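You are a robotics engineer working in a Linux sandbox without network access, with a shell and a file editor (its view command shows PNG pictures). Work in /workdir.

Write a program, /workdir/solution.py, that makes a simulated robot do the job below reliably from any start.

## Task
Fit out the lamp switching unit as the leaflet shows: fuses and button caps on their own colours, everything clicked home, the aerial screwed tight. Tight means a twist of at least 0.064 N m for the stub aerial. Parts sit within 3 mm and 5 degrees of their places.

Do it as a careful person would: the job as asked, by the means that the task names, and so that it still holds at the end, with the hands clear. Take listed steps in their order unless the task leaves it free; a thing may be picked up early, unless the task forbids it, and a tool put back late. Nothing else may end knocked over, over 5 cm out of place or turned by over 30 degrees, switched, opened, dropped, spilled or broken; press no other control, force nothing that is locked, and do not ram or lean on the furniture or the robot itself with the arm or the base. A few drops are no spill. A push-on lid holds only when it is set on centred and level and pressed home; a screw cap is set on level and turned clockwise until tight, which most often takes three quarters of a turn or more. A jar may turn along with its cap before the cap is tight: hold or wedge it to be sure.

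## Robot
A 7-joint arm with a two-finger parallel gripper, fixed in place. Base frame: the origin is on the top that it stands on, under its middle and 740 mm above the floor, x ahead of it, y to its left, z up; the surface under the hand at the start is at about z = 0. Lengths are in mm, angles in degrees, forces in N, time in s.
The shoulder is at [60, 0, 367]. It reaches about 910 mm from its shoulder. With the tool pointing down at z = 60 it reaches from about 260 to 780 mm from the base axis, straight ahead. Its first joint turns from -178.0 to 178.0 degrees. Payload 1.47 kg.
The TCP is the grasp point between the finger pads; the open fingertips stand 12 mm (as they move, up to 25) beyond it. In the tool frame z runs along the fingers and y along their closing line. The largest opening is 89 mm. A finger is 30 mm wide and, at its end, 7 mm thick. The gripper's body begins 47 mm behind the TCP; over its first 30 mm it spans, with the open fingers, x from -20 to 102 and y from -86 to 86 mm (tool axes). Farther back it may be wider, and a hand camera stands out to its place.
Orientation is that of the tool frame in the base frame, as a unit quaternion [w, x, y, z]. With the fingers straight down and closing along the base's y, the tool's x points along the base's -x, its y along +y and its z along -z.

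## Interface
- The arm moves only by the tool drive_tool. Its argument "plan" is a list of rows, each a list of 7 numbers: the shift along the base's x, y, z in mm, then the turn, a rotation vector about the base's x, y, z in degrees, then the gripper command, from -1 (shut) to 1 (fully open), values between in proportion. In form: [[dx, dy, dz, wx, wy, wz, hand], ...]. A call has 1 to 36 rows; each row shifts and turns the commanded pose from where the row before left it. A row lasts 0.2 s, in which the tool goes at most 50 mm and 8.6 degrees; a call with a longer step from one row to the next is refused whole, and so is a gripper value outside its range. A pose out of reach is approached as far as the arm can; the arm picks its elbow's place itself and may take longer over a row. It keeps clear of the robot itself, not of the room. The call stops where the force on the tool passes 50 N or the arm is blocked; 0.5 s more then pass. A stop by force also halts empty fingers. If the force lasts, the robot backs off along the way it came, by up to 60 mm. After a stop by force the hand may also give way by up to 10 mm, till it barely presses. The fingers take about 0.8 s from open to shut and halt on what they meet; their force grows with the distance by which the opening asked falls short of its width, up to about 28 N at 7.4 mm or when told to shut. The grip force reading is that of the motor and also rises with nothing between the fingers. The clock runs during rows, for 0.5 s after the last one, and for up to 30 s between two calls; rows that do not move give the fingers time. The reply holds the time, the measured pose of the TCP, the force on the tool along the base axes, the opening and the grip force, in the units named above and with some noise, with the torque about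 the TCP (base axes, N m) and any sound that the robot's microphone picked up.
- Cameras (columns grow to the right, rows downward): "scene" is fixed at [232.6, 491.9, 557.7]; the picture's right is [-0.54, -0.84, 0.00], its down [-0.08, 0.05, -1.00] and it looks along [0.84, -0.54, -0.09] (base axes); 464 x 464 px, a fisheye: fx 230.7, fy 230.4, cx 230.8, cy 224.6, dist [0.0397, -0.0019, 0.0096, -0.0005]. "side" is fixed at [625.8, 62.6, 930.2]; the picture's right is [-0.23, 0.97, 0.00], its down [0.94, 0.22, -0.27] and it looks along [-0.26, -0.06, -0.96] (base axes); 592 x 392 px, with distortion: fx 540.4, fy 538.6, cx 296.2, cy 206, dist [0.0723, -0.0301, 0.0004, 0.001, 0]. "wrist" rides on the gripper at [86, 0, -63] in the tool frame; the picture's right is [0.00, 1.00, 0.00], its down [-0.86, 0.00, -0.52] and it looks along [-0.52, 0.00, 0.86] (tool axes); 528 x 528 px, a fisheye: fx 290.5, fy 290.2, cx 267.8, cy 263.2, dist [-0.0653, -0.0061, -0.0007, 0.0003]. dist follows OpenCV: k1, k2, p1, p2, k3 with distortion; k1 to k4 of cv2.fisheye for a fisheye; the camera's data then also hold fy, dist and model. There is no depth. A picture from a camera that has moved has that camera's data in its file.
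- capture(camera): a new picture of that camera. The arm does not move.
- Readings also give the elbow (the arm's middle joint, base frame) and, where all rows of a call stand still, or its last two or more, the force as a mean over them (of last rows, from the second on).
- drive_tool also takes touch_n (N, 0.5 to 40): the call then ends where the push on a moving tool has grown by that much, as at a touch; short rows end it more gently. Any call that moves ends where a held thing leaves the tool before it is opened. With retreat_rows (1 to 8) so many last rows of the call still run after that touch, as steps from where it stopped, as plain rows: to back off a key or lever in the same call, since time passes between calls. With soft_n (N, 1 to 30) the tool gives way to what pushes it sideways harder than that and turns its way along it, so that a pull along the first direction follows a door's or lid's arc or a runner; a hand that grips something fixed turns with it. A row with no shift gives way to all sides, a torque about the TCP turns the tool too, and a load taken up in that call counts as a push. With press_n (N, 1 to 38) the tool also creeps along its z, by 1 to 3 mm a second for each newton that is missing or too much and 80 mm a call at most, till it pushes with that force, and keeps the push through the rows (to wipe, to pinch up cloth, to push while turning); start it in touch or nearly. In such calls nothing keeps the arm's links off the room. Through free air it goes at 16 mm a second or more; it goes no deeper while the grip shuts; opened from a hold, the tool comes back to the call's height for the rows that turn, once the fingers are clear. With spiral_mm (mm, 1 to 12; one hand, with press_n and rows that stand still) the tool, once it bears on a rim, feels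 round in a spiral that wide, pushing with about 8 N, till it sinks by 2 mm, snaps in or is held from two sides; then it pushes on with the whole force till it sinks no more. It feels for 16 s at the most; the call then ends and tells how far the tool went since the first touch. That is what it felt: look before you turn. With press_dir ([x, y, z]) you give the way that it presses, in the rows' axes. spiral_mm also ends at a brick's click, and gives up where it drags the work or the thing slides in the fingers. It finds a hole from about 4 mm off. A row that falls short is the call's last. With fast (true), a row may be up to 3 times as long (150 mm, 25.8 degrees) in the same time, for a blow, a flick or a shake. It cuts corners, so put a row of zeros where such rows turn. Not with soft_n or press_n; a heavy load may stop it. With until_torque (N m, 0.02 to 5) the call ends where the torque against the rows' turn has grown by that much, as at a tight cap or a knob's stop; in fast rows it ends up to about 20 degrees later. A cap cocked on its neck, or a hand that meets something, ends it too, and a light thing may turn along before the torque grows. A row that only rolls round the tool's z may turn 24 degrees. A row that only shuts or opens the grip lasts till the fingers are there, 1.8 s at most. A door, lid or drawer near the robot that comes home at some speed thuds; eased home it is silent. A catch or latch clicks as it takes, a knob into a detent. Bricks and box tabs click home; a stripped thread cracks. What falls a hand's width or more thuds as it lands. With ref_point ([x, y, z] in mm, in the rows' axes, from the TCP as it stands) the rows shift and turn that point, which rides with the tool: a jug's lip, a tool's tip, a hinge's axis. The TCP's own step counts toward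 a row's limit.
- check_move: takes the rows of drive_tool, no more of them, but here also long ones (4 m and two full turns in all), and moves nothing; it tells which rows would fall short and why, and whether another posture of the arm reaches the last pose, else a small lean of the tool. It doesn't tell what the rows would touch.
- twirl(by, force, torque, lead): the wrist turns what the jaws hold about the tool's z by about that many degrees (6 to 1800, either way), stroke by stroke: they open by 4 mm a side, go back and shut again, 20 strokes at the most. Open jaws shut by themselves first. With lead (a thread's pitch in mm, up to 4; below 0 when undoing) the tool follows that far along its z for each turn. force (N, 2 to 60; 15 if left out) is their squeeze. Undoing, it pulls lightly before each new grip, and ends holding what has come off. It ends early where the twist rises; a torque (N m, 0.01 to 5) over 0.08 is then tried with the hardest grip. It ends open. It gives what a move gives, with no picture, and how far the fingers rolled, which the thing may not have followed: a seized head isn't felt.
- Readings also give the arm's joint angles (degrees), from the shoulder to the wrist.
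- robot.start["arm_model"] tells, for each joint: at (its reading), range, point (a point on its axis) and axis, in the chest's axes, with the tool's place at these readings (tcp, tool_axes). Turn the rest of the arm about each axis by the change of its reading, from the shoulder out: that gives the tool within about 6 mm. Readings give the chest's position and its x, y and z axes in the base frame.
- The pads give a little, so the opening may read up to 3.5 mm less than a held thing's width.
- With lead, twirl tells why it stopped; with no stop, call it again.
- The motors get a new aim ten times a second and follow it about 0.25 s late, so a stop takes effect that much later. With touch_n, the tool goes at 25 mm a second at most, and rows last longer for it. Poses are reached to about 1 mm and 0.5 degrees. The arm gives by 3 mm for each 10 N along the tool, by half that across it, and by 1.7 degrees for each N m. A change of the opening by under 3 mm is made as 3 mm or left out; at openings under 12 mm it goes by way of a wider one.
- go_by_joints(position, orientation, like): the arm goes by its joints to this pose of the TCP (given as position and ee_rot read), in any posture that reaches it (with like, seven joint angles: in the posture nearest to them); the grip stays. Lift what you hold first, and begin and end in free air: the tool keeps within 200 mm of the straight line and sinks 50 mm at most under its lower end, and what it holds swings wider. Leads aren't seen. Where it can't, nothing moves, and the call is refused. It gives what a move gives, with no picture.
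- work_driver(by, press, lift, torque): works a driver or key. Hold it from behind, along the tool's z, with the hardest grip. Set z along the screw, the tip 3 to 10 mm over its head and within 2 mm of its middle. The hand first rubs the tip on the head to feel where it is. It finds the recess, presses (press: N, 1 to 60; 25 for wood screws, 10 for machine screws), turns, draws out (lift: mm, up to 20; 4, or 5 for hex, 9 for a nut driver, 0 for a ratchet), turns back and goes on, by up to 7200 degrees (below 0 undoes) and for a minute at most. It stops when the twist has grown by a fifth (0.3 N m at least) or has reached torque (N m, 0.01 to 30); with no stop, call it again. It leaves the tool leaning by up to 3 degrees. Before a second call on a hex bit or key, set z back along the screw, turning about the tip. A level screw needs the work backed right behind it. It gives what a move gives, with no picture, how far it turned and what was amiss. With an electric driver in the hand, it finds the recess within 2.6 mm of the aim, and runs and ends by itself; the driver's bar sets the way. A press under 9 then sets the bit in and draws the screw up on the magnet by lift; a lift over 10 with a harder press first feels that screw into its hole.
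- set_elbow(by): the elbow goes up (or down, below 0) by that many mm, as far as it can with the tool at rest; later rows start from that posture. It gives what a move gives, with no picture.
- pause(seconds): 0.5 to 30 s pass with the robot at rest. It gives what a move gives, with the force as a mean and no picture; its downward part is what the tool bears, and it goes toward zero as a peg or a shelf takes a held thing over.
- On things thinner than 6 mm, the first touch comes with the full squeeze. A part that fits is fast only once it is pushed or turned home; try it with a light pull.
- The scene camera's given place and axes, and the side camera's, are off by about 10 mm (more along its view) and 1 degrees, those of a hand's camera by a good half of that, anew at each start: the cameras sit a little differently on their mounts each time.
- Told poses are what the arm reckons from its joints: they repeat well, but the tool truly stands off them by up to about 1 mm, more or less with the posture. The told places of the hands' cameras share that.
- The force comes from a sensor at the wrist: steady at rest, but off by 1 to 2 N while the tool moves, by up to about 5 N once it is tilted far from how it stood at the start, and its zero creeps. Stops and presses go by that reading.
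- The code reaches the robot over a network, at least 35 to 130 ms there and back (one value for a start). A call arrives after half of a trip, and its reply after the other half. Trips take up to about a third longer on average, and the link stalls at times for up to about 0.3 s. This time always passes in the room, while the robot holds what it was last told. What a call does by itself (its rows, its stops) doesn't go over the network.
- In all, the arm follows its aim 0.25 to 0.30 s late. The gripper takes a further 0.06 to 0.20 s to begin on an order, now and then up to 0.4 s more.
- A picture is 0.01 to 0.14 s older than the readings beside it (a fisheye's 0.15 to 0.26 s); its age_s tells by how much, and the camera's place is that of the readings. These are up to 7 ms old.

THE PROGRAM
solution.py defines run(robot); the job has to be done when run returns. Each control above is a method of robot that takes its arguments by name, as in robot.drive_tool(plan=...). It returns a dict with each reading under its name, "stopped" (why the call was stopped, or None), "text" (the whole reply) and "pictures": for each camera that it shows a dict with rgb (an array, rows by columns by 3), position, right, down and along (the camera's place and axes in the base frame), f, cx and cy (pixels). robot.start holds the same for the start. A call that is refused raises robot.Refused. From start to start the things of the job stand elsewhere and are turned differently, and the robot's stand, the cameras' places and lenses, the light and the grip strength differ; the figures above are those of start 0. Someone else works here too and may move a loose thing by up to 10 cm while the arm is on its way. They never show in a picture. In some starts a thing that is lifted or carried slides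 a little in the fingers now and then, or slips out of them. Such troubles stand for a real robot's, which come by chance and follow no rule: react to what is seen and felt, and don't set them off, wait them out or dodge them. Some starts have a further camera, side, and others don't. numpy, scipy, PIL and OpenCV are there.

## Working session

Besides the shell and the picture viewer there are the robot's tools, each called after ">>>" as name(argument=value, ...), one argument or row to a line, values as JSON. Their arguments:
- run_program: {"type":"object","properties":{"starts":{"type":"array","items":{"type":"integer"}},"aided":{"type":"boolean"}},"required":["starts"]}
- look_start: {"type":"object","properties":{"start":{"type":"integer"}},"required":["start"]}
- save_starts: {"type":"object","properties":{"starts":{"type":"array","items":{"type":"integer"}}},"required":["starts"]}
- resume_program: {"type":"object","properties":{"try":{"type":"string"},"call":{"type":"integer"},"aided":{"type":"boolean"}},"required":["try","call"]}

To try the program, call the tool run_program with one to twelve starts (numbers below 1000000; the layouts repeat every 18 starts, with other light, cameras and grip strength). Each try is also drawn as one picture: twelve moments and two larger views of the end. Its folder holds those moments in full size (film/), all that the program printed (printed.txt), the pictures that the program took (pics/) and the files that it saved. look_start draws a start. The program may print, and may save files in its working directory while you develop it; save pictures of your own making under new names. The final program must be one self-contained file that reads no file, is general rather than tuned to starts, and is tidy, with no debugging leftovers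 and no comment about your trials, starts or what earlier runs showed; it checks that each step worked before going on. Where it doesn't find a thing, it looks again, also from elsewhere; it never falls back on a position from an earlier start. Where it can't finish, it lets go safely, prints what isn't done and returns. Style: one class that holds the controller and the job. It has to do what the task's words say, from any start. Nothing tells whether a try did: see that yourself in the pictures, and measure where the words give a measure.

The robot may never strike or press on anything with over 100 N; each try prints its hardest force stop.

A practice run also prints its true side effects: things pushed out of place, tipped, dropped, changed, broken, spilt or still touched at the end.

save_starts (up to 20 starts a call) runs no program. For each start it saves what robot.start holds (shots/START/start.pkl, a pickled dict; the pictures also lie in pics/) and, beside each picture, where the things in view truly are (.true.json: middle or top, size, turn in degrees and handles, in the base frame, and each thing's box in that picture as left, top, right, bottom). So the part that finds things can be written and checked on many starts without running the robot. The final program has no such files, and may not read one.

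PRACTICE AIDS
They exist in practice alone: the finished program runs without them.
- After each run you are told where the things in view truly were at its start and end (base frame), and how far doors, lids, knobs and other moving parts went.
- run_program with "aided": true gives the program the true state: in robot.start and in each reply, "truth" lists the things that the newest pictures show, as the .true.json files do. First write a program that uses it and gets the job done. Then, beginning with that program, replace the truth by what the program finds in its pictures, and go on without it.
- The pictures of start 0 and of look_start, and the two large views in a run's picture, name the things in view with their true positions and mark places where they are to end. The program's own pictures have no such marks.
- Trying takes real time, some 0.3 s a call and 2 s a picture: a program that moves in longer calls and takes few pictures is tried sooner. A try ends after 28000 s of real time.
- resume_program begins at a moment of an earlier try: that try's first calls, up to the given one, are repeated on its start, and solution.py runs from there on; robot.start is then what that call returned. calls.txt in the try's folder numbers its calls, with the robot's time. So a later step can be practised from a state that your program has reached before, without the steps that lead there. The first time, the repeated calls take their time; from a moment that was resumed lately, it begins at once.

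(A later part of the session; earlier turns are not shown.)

>>> run_program(
  starts=[54,55,56,57,61,62,64,65,66,69],
  aided=true,
)

```text
start 54: the program ran to its end; ended at 1112 s after 689 calls; force stops 0; side effects: none; picture: runs/037_start54/film.png
truly, at the start (base frame, mm): lamp switching unit middle [313.0, -137.0, 11.0], turned 47.0 degrees; relay middle [238.0, -36.0, 11.0], turned -134.0 degrees; relay middle [305.0, 128.0, 11.0], turned 77.0 degrees; relay middle [560.0, -147.0, 11.0], turned -13.0 degrees; purple fuse middle [510.0, -110.0, 3.0], turned -44.0 degrees; red fuse middle [564.0, -232.0, 3.0], turned 79.0 degrees; yellow fuse middle [504.0, -34.0, 3.0], turned 89.0 degrees; blue button cap middle [384.0, 74.0, 7.0], turned 19.0 degrees; white button cap middle [220.0, 73.0, 7.0], turned -3.0 degrees; orange button cap middle [248.0, 200.0, 7.0], turned -37.0 degrees; radio board middle [665.0, -149.0, 6.0], turned -42.0 degrees; stub aerial middle [502.0, -254.0, 6.0], turned -106.0 degrees
truly, at the end (base frame, mm): lamp switching unit middle [312.0, -136.0, 11.0], turned 47.0 degrees; relay middle [233.0, -175.0, 26.0], turned -132.0 degrees; relay middle [272.0, -133.0, 26.0], turned -132.0 degrees; relay middle [311.0, -90.0, 26.0], turned -132.0 degrees; purple fuse middle [263.0, -203.0, 18.0], turned -132.0 degrees; red fuse middle [302.0, -160.0, 18.0], turned -132.0 degrees; yellow fuse middle [341.0, -117.0, 18.0], turned -132.0 degrees; blue button cap middle [289.0, -227.0, 21.0], turned -37.0 degrees; white button cap middle [329.0, -185.0, 21.0], turned -58.0 degrees; orange button cap middle [368.0, -142.0, 21.0], turned -104.0 degrees; radio board middle [390.0, -88.0, 14.0], turned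 48.0 degrees; stub aerial middle [338.0, -41.0, 41.0], turned -11.0 degrees; leaflet middle [649.0, 115.0, 133.0], turned -57.0 degrees
truly, parts that move: bench meter range knob turns from 0 (shut) to 180 (open) degrees: 0 at the start, 0 to 0 on the way, 0 at the end
red radio: it slipped out of the fingers
#689 t1112/1290 END [('f', 0.6), ('f', 0.3), ('f', 0.2), ('c', -0.0), ('c', -0.1), ('c', -0.1), ('r', -0.3), ('r', -0.2), ('r', -0.1), ('r', 0.5), ('a', 1.6)] MB 513 cpu 79

start 55: the program ran to its end; ended at 1432 s after 860 calls; force stops 0; side effects: none; picture: runs/037_start55/film.png
truly, at the start (base frame, mm): lamp switching unit middle [550.0, 65.0, 11.0], turned 0.0 degrees; relay middle [344.0, 25.0, 11.0], turned -98.0 degrees; relay middle [346.0, 93.0, 11.0], turned 166.0 degrees; relay middle [260.0, -65.0, 11.0], turned -159.0 degrees; purple fuse middle [771.0, -35.0, 3.0], turned -155.0 degrees; red fuse middle [570.0, 171.0, 3.0], turned -91.0 degrees; yellow fuse middle [783.0, -222.0, 3.0], turned -170.0 degrees; blue button cap middle [515.0, -82.0, 7.0], turned -30.0 degrees; white button cap middle [690.0, -46.0, 7.0], turned 143.0 degrees; orange button cap middle [425.0, -140.0, 7.0], turned 115.0 degrees; radio board middle [748.0, 165.0, 6.0], turned 5.0 degrees; stub aerial middle [847.0, 147.0, 6.0], turned -172.0 degrees; leaflet middle [539.0, 340.0, 133.0], turned -10.0 degrees
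truly, at the end (base frame, mm): lamp switching unit middle [550.0, 66.0, 11.0], turned 0.0 degrees; relay middle [468.0, 98.0, 26.0], turned 0.0 degrees; relay middle [526.0, 98.0, 26.0], turned 1.0 degrees; relay middle [584.0, 98.0, 26.0], turned 180.0 degrees; purple fuse middle [468.0, 57.0, 18.0], turned -180.0 degrees; red fuse middle [526.0, 57.0, 18.0], turned 180.0 degrees; yellow fuse middle [584.0, 57.0, 18.0], turned 180.0 degrees; blue button cap middle [468.0, 21.0, 21.0], turned -18.0 degrees; white button cap middle [526.0, 21.0, 21.0], turned 149.0 degrees; orange button cap middle [584.0, 21.0, 21.0], turned 132.0 degrees; radio board middle [638.0, 40.0, 14.0], turned 0.0 degrees; stub aerial middle [638.0, 110.0, 41.0], turned -69.0 degrees; leaflet middle [539.0, 340.0, 133.0], turned -10.0 degrees
truly, parts that move: bench meter range knob turns from 0 (shut) to 180 (open) degrees: 0 at the start, 0 to 0 on the way, 0 at the end
red fuse: the fingers did not close on it
red fuse: the fingers met something
red fuse: the fingers did not close on it
yellow fuse: the fingers did not close on it
#859 t1432/1642 END [('f', 0.6), ('f', -0.1), ('f', 0.1), ('c', 0.2), ('c', -0.0), ('c', -0.0), ('r', 0.8), ('r', -0.0), ('r', -0.6), ('r', 0.5), ('a', 1.9)] MB 528 cpu 106

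start 56: the program ran to its end; ended at 1230 s after 756 calls; force stops 0; side effects: none; picture: runs/037_start56/film.png
truly, at the start (base frame, mm): lamp switching unit middle [352.0, -267.0, 11.0], turned -130.0 degrees; relay middle [354.0, 97.0, 11.0], turned -40.0 degrees; relay middle [274.0, -98.0, 11.0], turned -170.0 degrees; relay middle [219.0, -4.0, 11.0], turned 35.0 degrees; purple fuse middle [510.0, -366.0, 3.0], turned 26.0 degrees; red fuse middle [484.0, -306.0, 3.0], turned 18.0 degrees; yellow fuse middle [696.0, -337.0, 3.0], turned 80.0 degrees; blue button cap middle [160.0, -145.0, 7.0], turned 170.0 degrees; white button cap middle [295.0, 18.0, 7.0], turned 59.0 degrees; orange button cap middle [343.0, -19.0, 7.0], turned -120.0 degrees; radio board middle [515.0, -482.0, 6.0], turned -84.0 degrees; stub aerial middle [572.0, -304.0, 6.0], turned 152.0 degrees; leaflet middle [619.0, -53.0, 133.0], turned -56.0 degrees
truly, at the end (base frame, mm): lamp switching unit middle [352.0, -267.0, 11.0], turned -130.0 degrees; relay middle [429.0, -225.0, 26.0], turned -131.0 degrees; relay middle [354.0, -314.0, 26.0], turned -130.0 degrees; relay middle [392.0, -270.0, 26.0], turned -131.0 degrees; purple fuse middle [398.0, -199.0, 18.0], turned -131.0 degrees; red fuse middle [360.0, -243.0, 18.0], turned -131.0 degrees; yellow fuse middle [323.0, -287.0, 18.0], turned -130.0 degrees; blue button cap middle [371.0, -175.0, 21.0], turned -175.0 degrees; white button cap middle [333.0, -220.0, 21.0], turned 21.0 degrees; orange button cap middle [295.0, -264.0, 21.0], turned -160.0 degrees; radio board middle [276.0, -318.0, 14.0], turned -130.0 degrees; stub aerial middle [329.0, -363.0, 41.0], turned -54.0 degrees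; leaflet middle [619.0, -53.0, 133.0], turned -56.0 degrees
truly, parts that move: bench meter range knob turns from 0 (shut) to 180 (open) degrees: 0 at the start, 0 to 0 on the way, 0 at the end
blue relay: it slipped out of the fingers
#756 t1230/1460 END [('f', 0.5), ('f', 0.4), ('f', 0.4), ('c', -0.0), ('c', 0.2), ('c', 0.2), ('r', 0.4), ('r', 0.3), ('r', 1.1), ('r', -0.2), ('a', 1.7)] MB 514 cpu 84

start 57: the program ran to its end; ended at 1266 s after 772 calls; force stops 0; side effects: none; picture: runs/037_start57/film.png
truly, at the start (base frame, mm): lamp switching unit middle [437.0, -227.0, 11.0], turned -48.0 degrees; relay middle [117.0, -167.0, 11.0], turned -58.0 degrees; relay middle [214.0, -14.0, 11.0], turned -133.0 degrees; relay middle [213.0, -180.0, 11.0], turned -15.0 degrees; purple fuse middle [707.0, -506.0, 3.0], turned 104.0 degrees; red fuse middle [648.0, -331.0, 3.0], turned -62.0 degrees; yellow fuse middle [475.0, -453.0, 3.0], turned 58.0 degrees; blue button cap middle [337.0, 57.0, 7.0], turned 153.0 degrees; white button cap middle [282.0, -261.0, 7.0], turned 69.0 degrees; orange button cap middle [280.0, -44.0, 7.0], turned -72.0 degrees; radio board middle [487.0, -587.0, 6.0], turned 5.0 degrees; stub aerial middle [607.0, -359.0, 6.0], turned -32.0 degrees; leaflet middle [653.0, -112.0, 133.0], turned -43.0 degrees
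truly, at the end (base frame, mm): lamp switching unit middle [438.0, -226.0, 11.0], turned -49.0 degrees; relay middle [485.0, -231.0, 26.0], turned 132.0 degrees; relay middle [408.0, -144.0, 26.0], turned 132.0 degrees; relay middle [446.0, -187.0, 26.0], turned 131.0 degrees; purple fuse middle [377.0, -171.0, 18.0], turned 132.0 degrees; red fuse middle [416.0, -214.0, 18.0], turned 131.0 degrees; yellow fuse middle [454.0, -258.0, 18.0], turned 131.0 degrees; blue button cap middle [350.0, -195.0, 21.0], turned 118.0 degrees; white button cap middle [389.0, -238.0, 21.0], turned 78.0 degrees; orange button cap middle [427.0, -282.0, 21.0], turned -108.0 degrees; radio board middle [478.0, -309.0, 14.0], turned -49.0 degrees; stub aerial middle [530.0, -262.0, 41.0], turned -146.0 degrees; leaflet middle [653.0, -112.0, 133.0], turned -43.0 degrees
truly, parts that move: bench meter range knob turns from 0 (shut) to 180 (open) degrees: 0 at the start, 0 to 0 on the way, 0 at the end
red fuse: the fingers did not close on it
#772 t1266/1490 END [('f', 0.4), ('f', 0.3), ('f', 0.4), ('c', 0.0), ('c', 0.1), ('c', -0.2), ('r', -0.3), ('r', -0.6), ('r', -0.6), ('r', 0.3), ('a', 1.1)] MB 513 cpu 95

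start 61: the program ran to its end; ended at 1560 s after 984 calls; force stops 0; side effects: none; picture: runs/037_start61/film.png
truly, at the start (base frame, mm): lamp switching unit middle [442.0, -335.0, 11.0], turned 44.0 degrees; relay middle [317.0, -279.0, 11.0], turned -55.0 degrees; relay middle [203.0, 13.0, 11.0], turned -98.0 degrees; relay middle [260.0, -199.0, 11.0], turned 168.0 degrees; purple fuse middle [638.0, -542.0, 3.0], turned -180.0 degrees; red fuse middle [725.0, -441.0, 5.0], turned 79.0 degrees; yellow fuse middle [692.0, -328.0, 3.0], turned 99.0 degrees; blue button cap middle [417.0, -152.0, 7.0], turned -118.0 degrees; white button cap middle [534.0, 33.0, 7.0], turned 39.0 degrees; orange button cap middle [332.0, -76.0, 7.0], turned 9.0 degrees; radio board middle [656.0, -300.0, 6.0], turned -47.0 degrees; stub aerial middle [732.0, -379.0, 6.0], turned -27.0 degrees
truly, at the end (base frame, mm): lamp switching unit middle [442.0, -335.0, 11.0], turned 44.0 degrees; relay middle [361.0, -370.0, 26.0], turned -136.0 degrees; relay middle [444.0, -288.0, 26.0], turned -135.0 degrees; relay middle [402.0, -329.0, 26.0], turned -136.0 degrees; purple fuse middle [389.0, -399.0, 18.0], turned -136.0 degrees; red fuse middle [431.0, -358.0, 18.0], turned -135.0 degrees; yellow fuse middle [472.0, -318.0, 18.0], turned -136.0 degrees; blue button cap middle [414.0, -425.0, 21.0], turned -153.0 degrees; white button cap middle [456.0, -384.0, 21.0], turned -35.0 degrees; orange button cap middle [497.0, -344.0, 21.0], turned -17.0 degrees; radio board middle [522.0, -292.0, 14.0], turned 45.0 degrees; stub aerial middle [473.0, -242.0, 41.0], turned -40.0 degrees; leaflet middle [732.0, -162.0, 133.0], turned -50.0 degrees
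truly, parts that move: bench meter range knob turns from 0 (shut) to 180 (open) degrees: 0 at the start, 0 to 0 on the way, 0 at the end
blue relay: it does not go into its socket
brass aerial: the unit is not where it was
#983 t1560/1861 END [('f', 0.4), ('f', 0.2), ('f', 0.6), ('c', 0.0), ('c', 0.3), ('c', 0.3), ('r', -0.3), ('r', -0.6), ('r', 0.5), ('r', 1.6), ('a', 2.1)] MB 537 cpu 111

start 62: the program ran to its end; ended at 1533 s after 918 calls; force stops 0; side effects: none; picture: runs/037_start62/film.png
truly, at the start (base frame, mm): lamp switching unit middle [428.0, -272.0, 11.0], turned -46.0 degrees; relay middle [256.0, -63.0, 11.0], turned -68.0 degrees; relay middle [239.0, 2.0, 11.0], turned -1.0 degrees; relay middle [274.0, -137.0, 11.0], turned 138.0 degrees; purple fuse middle [490.0, -471.0, 3.0], turned -90.0 degrees; red fuse middle [527.0, -209.0, 3.0], turned -180.0 degrees; yellow fuse middle [521.0, -650.0, 3.0], turned 173.0 degrees; blue button cap middle [330.0, -72.0, 7.0], turned 56.0 degrees; white button cap middle [177.0, -216.0, 7.0], turned 68.0 degrees; orange button cap middle [220.0, -162.0, 7.0], turned 29.0 degrees; radio board middle [542.0, -529.0, 6.0], turned -136.0 degrees; stub aerial middle [683.0, -369.0, 6.0], turned 117.0 degrees; leaflet middle [643.0, -128.0, 133.0], turned -48.0 degrees
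truly, at the end (base frame, mm): lamp switching unit middle [428.0, -271.0, 11.0], turned -47.0 degrees; relay middle [435.0, -232.0, 26.0], turned 133.0 degrees; relay middle [395.0, -190.0, 26.0], turned 134.0 degrees; relay middle [475.0, -274.0, 26.0], turned -46.0 degrees; purple fuse middle [365.0, -218.0, 18.0], turned 133.0 degrees; red fuse middle [405.0, -260.0, 18.0], turned 134.0 degrees; yellow fuse middle [445.0, -302.0, 18.0], turned 132.0 degrees; blue button cap middle [339.0, -243.0, 21.0], turned 24.0 degrees; white button cap middle [379.0, -285.0, 21.0], turned 79.0 degrees; orange button cap middle [419.0, -327.0, 21.0], turned 13.0 degrees; radio board middle [471.0, -352.0, 14.0], turned -47.0 degrees; stub aerial middle [521.0, -304.0, 41.0], turned -58.0 degrees; leaflet middle [643.0, -128.0, 133.0], turned -48.0 degrees
truly, parts that move: bench meter range knob turns from 0 (shut) to 180 (open) degrees: 0 at the start, 0 to 0 on the way, 0 at the end
yellow fuse: the place to put it down is taken
yellow fuse: the place to put it down is taken
yellow fuse: the place to put it down is taken
yellow fuse: the place to put it down is taken
yellow fuse: the fingers did not close on it
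blue relay: the hand was held up on its way
blue relay: the fingers did not close on it
#917 t1533/1803 END [('f', 0.3), ('f', 0.5), ('f', 0.4), ('c', 0.1), ('c', 0.2), ('c', -0.4), ('r', -0.9), ('r', -0.7), ('r', -0.9), ('r', 0.1), ('a', 0.8)] MB 519 cpu 141

start 64: the program ran to its end; ended at 1368 s after 831 calls; force stops 0; side effects: none; picture: runs/037_start64/film.png
truly, at the start (base frame, mm): lamp switching unit middle [470.0, -166.0, 11.0], turned -45.0 degrees; relay middle [217.0, 100.0, 11.0], turned -27.0 degrees; relay middle [390.0, 51.0, 11.0], turned -151.0 degrees; relay middle [314.0, 75.0, 11.0], turned 139.0 degrees; purple fuse middle [493.0, -340.0, 3.0], turned -137.0 degrees; red fuse middle [643.0, -177.0, 3.0], turned 64.0 degrees; yellow fuse middle [734.0, -269.0, 3.0], turned 20.0 degrees; blue button cap middle [332.0, -47.0, 7.0], turned 41.0 degrees; white button cap middle [267.0, -66.0, 7.0], turned 127.0 degrees; orange button cap middle [304.0, -153.0, 7.0], turned -125.0 degrees; radio board middle [555.0, -470.0, 6.0], turned 89.0 degrees; stub aerial middle [654.0, -272.0, 6.0], turned -157.0 degrees; leaflet middle [673.0, -3.0, 133.0], turned -48.0 degrees
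truly, at the end (base frame, mm): lamp switching unit middle [471.0, -166.0, 11.0], turned -45.0 degrees; relay middle [518.0, -167.0, 26.0], turned 135.0 degrees; relay middle [436.0, -85.0, 26.0], turned 135.0 degrees; relay middle [477.0, -126.0, 26.0], turned 135.0 degrees; purple fuse middle [407.0, -114.0, 18.0], turned 135.0 degrees; red fuse middle [448.0, -155.0, 18.0], turned 135.0 degrees; yellow fuse middle [489.0, -196.0, 18.0], turned 134.0 degrees; blue button cap middle [381.0, -139.0, 21.0], turned 27.0 degrees; white button cap middle [422.0, -180.0, 21.0], turned 123.0 degrees; orange button cap middle [463.0, -221.0, 21.0], turned -141.0 degrees; radio board middle [515.0, -246.0, 14.0], turned -45.0 degrees; stub aerial middle [565.0, -196.0, 41.0], turned -70.0 degrees; leaflet middle [673.0, -3.0, 133.0], turned -48.0 degrees
truly, parts that move: bench meter range knob turns from 0 (shut) to 180 (open) degrees: 0 at the start, 0 to 0 on the way, 0 at the end
red fuse: the fingers did not close on it
blue relay: it is not where it was
blue relay: it is not where it was
brass aerial: it lies too near something else
brass aerial: it lies too near something else
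brass aerial: it lies too near something else
#830 t1368/1572 END [('f', 0.7), ('f', 0.3), ('f', 0.2), ('c', 0.3), ('c', 0.0), ('c', 0.1), ('r', -0.6), ('r', -1.1), ('r', -1.0), ('r', 0.2), ('a', 0.6)] MB 515 cpu 104

start 65: the program ran to its end; ended at 1403 s after 838 calls; force stops 0; side effects: none; picture: runs/037_start65/film.png
truly, at the start (base frame, mm): lamp switching unit middle [371.0, -153.0, 11.0], turned 46.0 degrees; relay middle [294.0, -47.0, 11.0], turned -58.0 degrees; relay middle [316.0, 14.0, 11.0], turned 29.0 degrees; relay middle [526.0, -46.0, 11.0], turned 77.0 degrees; purple fuse middle [600.0, -255.0, 3.0], turned 169.0 degrees; red fuse middle [762.0, -192.0, 3.0], turned -52.0 degrees; yellow fuse middle [491.0, -225.0, 3.0], turned -55.0 degrees; blue button cap middle [598.0, -120.0, 7.0], turned 40.0 degrees; white button cap middle [569.0, -158.0, 7.0], turned -89.0 degrees; orange button cap middle [305.0, 179.0, 7.0], turned 93.0 degrees; radio board middle [556.0, -431.0, 6.0], turned 23.0 degrees; stub aerial middle [518.0, -301.0, 6.0], turned -80.0 degrees; leaflet middle [600.0, 109.0, 133.0], turned -44.0 degrees
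truly, at the end (base frame, mm): lamp switching unit middle [369.0, -152.0, 11.0], turned 46.0 degrees; relay middle [290.0, -189.0, 26.0], turned -134.0 degrees; relay middle [370.0, -106.0, 26.0], turned -134.0 degrees; relay middle [329.0, -147.0, 26.0], turned -134.0 degrees; purple fuse middle [319.0, -218.0, 18.0], turned -134.0 degrees; red fuse middle [359.0, -176.0, 18.0], turned -134.0 degrees; yellow fuse middle [399.0, -134.0, 18.0], turned -134.0 degrees; blue button cap middle [345.0, -243.0, 21.0], turned 27.0 degrees; white button cap middle [385.0, -201.0, 21.0], turned -103.0 degrees; orange button cap middle [425.0, -159.0, 21.0], turned 62.0 degrees; radio board middle [448.0, -106.0, 14.0], turned 46.0 degrees; stub aerial middle [398.0, -58.0, 41.0], turned 8.0 degrees; leaflet middle [600.0, 109.0, 133.0], turned -44.0 degrees
truly, parts that move: bench meter range knob turns from 0 (shut) to 180 (open) degrees: 0 at the start, 0 to 0 on the way, 0 at the end
red fuse: it slipped out of the fingers
blue relay: it has shifted in the fingers
red radio: it slipped out of the fingers
red radio: the arm was stopped on its way
red radio: it is not in its socket
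#837 t1403/1607 END [('f', 0.7), ('f', 0.4), ('f', 0.1), ('c', -0.0), ('c', 0.0), ('c', 0.1), ('r', -0.4), ('r', 1.1), ('r', -0.4), ('r', 1.3), ('a', 1.8)] MB 527 cpu 107

start 66: the program ran to its end; ended at 1466 s after 829 calls; force stops 0; side effects: none; picture: runs/037_start66/film.png
truly, at the start (base frame, mm): lamp switching unit middle [354.0, -257.0, 11.0], turned -47.0 degrees; relay middle [218.0, -37.0, 11.0], turned 18.0 degrees; relay middle [161.0, -256.0, 11.0], turned 73.0 degrees; relay middle [296.0, -57.0, 11.0], turned -101.0 degrees; purple fuse middle [506.0, -498.0, 3.0], turned 110.0 degrees; red fuse middle [253.0, -327.0, 3.0], turned 7.0 degrees; yellow fuse middle [459.0, -560.0, 3.0], turned 49.0 degrees; blue button cap middle [446.0, -427.0, 7.0], turned 46.0 degrees; white button cap middle [252.0, 0.0, 7.0], turned -6.0 degrees; orange button cap middle [78.0, -336.0, 7.0], turned 124.0 degrees; radio board middle [187.0, -357.0, 6.0], turned -57.0 degrees; stub aerial middle [365.0, -551.0, 6.0], turned 53.0 degrees; leaflet middle [544.0, -103.0, 133.0], turned -48.0 degrees
truly, at the end (base frame, mm): lamp switching unit middle [353.0, -258.0, 11.0], turned -47.0 degrees; relay middle [400.0, -261.0, 26.0], turned 133.0 degrees; relay middle [360.0, -218.0, 26.0], turned 133.0 degrees; relay middle [321.0, -176.0, 26.0], turned 133.0 degrees; purple fuse middle [291.0, -204.0, 18.0], turned 133.0 degrees; red fuse middle [330.0, -246.0, 18.0], turned 133.0 degrees; yellow fuse middle [370.0, -289.0, 18.0], turned 133.0 degrees; blue button cap middle [264.0, -228.0, 21.0], turned 49.0 degrees; white button cap middle [304.0, -271.0, 21.0], turned -17.0 degrees; orange button cap middle [344.0, -313.0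, 21.0], turned 172.0 degrees; radio board middle [395.0, -339.0, 14.0], turned -47.0 degrees; stub aerial middle [446.0, -291.0, 41.0], turned -56.0 degrees; leaflet middle [544.0, -103.0, 133.0], turned -48.0 degrees
truly, parts that move: bench meter range knob turns from 0 (shut) to 180 (open) degrees: 0 at the start, 0 to 0 on the way, 0 at the end
Looking again, as the leaflet has been moved
blue relay: the place to put it down is taken
blue relay: the place to put it down is taken
blue relay: the place to put it down is taken
blue relay: the place to put it down is taken
blue relay: the place to put it down is taken
blue relay: the place to put it down is taken
blue relay: the place to put it down is taken
blue relay: the place to put it down is taken
blue relay: the place to put it down is taken
blue relay: the place to put it down is taken
blue relay: the place to put it down is taken
blue relay: the place to put it down is taken
blue relay: the arm has no clear way to it
#828 t1466/1741 END [('f', 0.5), ('f', -0.1), ('f', 0.0), ('c', 0.2), ('c', -0.2), ('c', 0.0), ('r', -0.4), ('r', -1.1), ('r', -0.6), ('r', 0.1), ('a', 1.6)] MB 521 cpu 151

start 69: the program ran to its end; ended at 1810 s after 1078 calls; force stops 0; side effects: none; picture: runs/037_start69/film.png
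truly, at the start (base frame, mm): lamp switching unit middle [403.0, -197.0, 11.0], turned 104.0 degrees; relay middle [196.0, 106.0, 11.0], turned 57.0 degrees; relay middle [377.0, 167.0, 11.0], turned -98.0 degrees; relay middle [358.0, 33.0, 11.0], turned -140.0 degrees; purple fuse middle [596.0, -378.0, 3.0], turned -179.0 degrees; red fuse middle [575.0, -480.0, 3.0], turned 90.0 degrees; yellow fuse middle [646.0, -514.0, 3.0], turned 146.0 degrees; blue button cap middle [288.0, 66.0, 7.0], turned -130.0 degrees; white button cap middle [188.0, 30.0, 7.0], turned -103.0 degrees; orange button cap middle [264.0, 100.0, 7.0], turned -93.0 degrees; radio board middle [464.0, -462.0, 6.0], turned -11.0 degrees; stub aerial middle [671.0, -254.0, 6.0], turned -146.0 degrees
truly, at the end (base frame, mm): lamp switching unit middle [403.0, -197.0, 11.0], turned 104.0 degrees; relay middle [364.0, -172.0, 26.0], turned -76.0 degrees; relay middle [391.0, -284.0, 26.0], turned 103.0 degrees; relay middle [378.0, -228.0, 26.0], turned -76.0 degrees; purple fuse middle [431.0, -274.0, 18.0], turned -76.0 degrees; red fuse middle [417.0, -218.0, 18.0], turned -76.0 degrees; yellow fuse middle [404.0, -162.0, 18.0], turned -76.0 degrees; blue button cap middle [466.0, -266.0, 21.0], turned -156.0 degrees; white button cap middle [452.0, -210.0, 21.0], turned -156.0 degrees; orange button cap middle [439.0, -153.0, 21.0], turned -130.0 degrees; radio board middle [406.0, -105.0, 14.0], turned 104.0 degrees; stub aerial middle [338.0, -122.0, 41.0], turned 16.0 degrees; leaflet middle [672.0, 18.0, 133.0], turned -54.0 degrees
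truly, parts that move: bench meter range knob turns from 0 (shut) to 180 (open) degrees: 0 at the start, 0 to 0 on the way, 0 at the end
yellow fuse: the fingers did not close on it
yellow fuse: the fingers did not close on it
yellow fuse: the fingers did not close on it
yellow fuse: the fingers did not close on it
yellow fuse: the fingers did not close on it
yellow fuse: the fingers did not close on it
yellow fuse: the fingers did not close on it
yellow fuse: it is not where it was
yellow fuse: the fingers did not close on it
yellow fuse: the fingers did not close on it
yellow fuse: the fingers did not close on it
yellow fuse: the fingers did not close on it
blue relay: it has shifted in the fingers
#1077 t1810/2008 END [('f', 0.1), ('f', 0.2), ('f', 0.0), ('c', 0.0), ('c', -0.2), ('c', -0.2), ('r', 0.8), ('r', -0.3), ('r', 0.6), ('r', -0.2), ('a', 1.7)] MB 527 cpu 215
```

```bash
cd /workdir && ls && wc -l src/*.py solution.py && df -h . | tail -1 && ls runs | tail -20
```

```text
__pycache__
build.sh
data.py
ed.py
final.py
fitlib.py
geo.py
kin.py
lg.sh
lib.py
m1.py
m2.py
m3.py
m4.py
pics
runs
shots
show.py
solution.py
src
src_v1
start0
t1.py
t10.py
t11.py
t12.py
t13.py
t14.py
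t15.py
t16.py
t17.py
t18.py
t19.py
t2.py
t20.py
t21.py
t22.py
t23.py
t24.py
t25.py
t26.py
t27.py
t28.py
t29.py
t3.py
t30.py
t31.py
t32.py
t33.py
t34.py
t35.py
t36.py
t37.py
t38.py
t39.py
t4.py
t40.py
t41.py
t42.py
t43.py
t5.py
t6.py
t7.py
t8.py
t9.py
tmp
tools.py
x1.py
xlib.py
xlib2.py
   195 src/a_geom.py
   140 src/b_models.py
   182 src/c_edges.py
   330 src/d_find.py
   163 src/dev_arm.py
    39 src/dev_gather.py
    39 src/dev_hops.py
    30 src/dev_hops2.py
    22 src/dev_spiral.py
   140 src/dev_tail.py
   191 src/e_grips.py
  1004 src/f_job.py
  2183 solution.py
  4658 total
/dev/vda        252G  6.6G   75G   9% /
035_start48
035_start5
035_start6
035_start9
036_start13
036_start17
036_start3
036_start39
036_start43
036_start7
037_start54
037_start55
037_start56
037_start57
037_start61
037_start62
037_start64
037_start65
037_start66
037_start69
```

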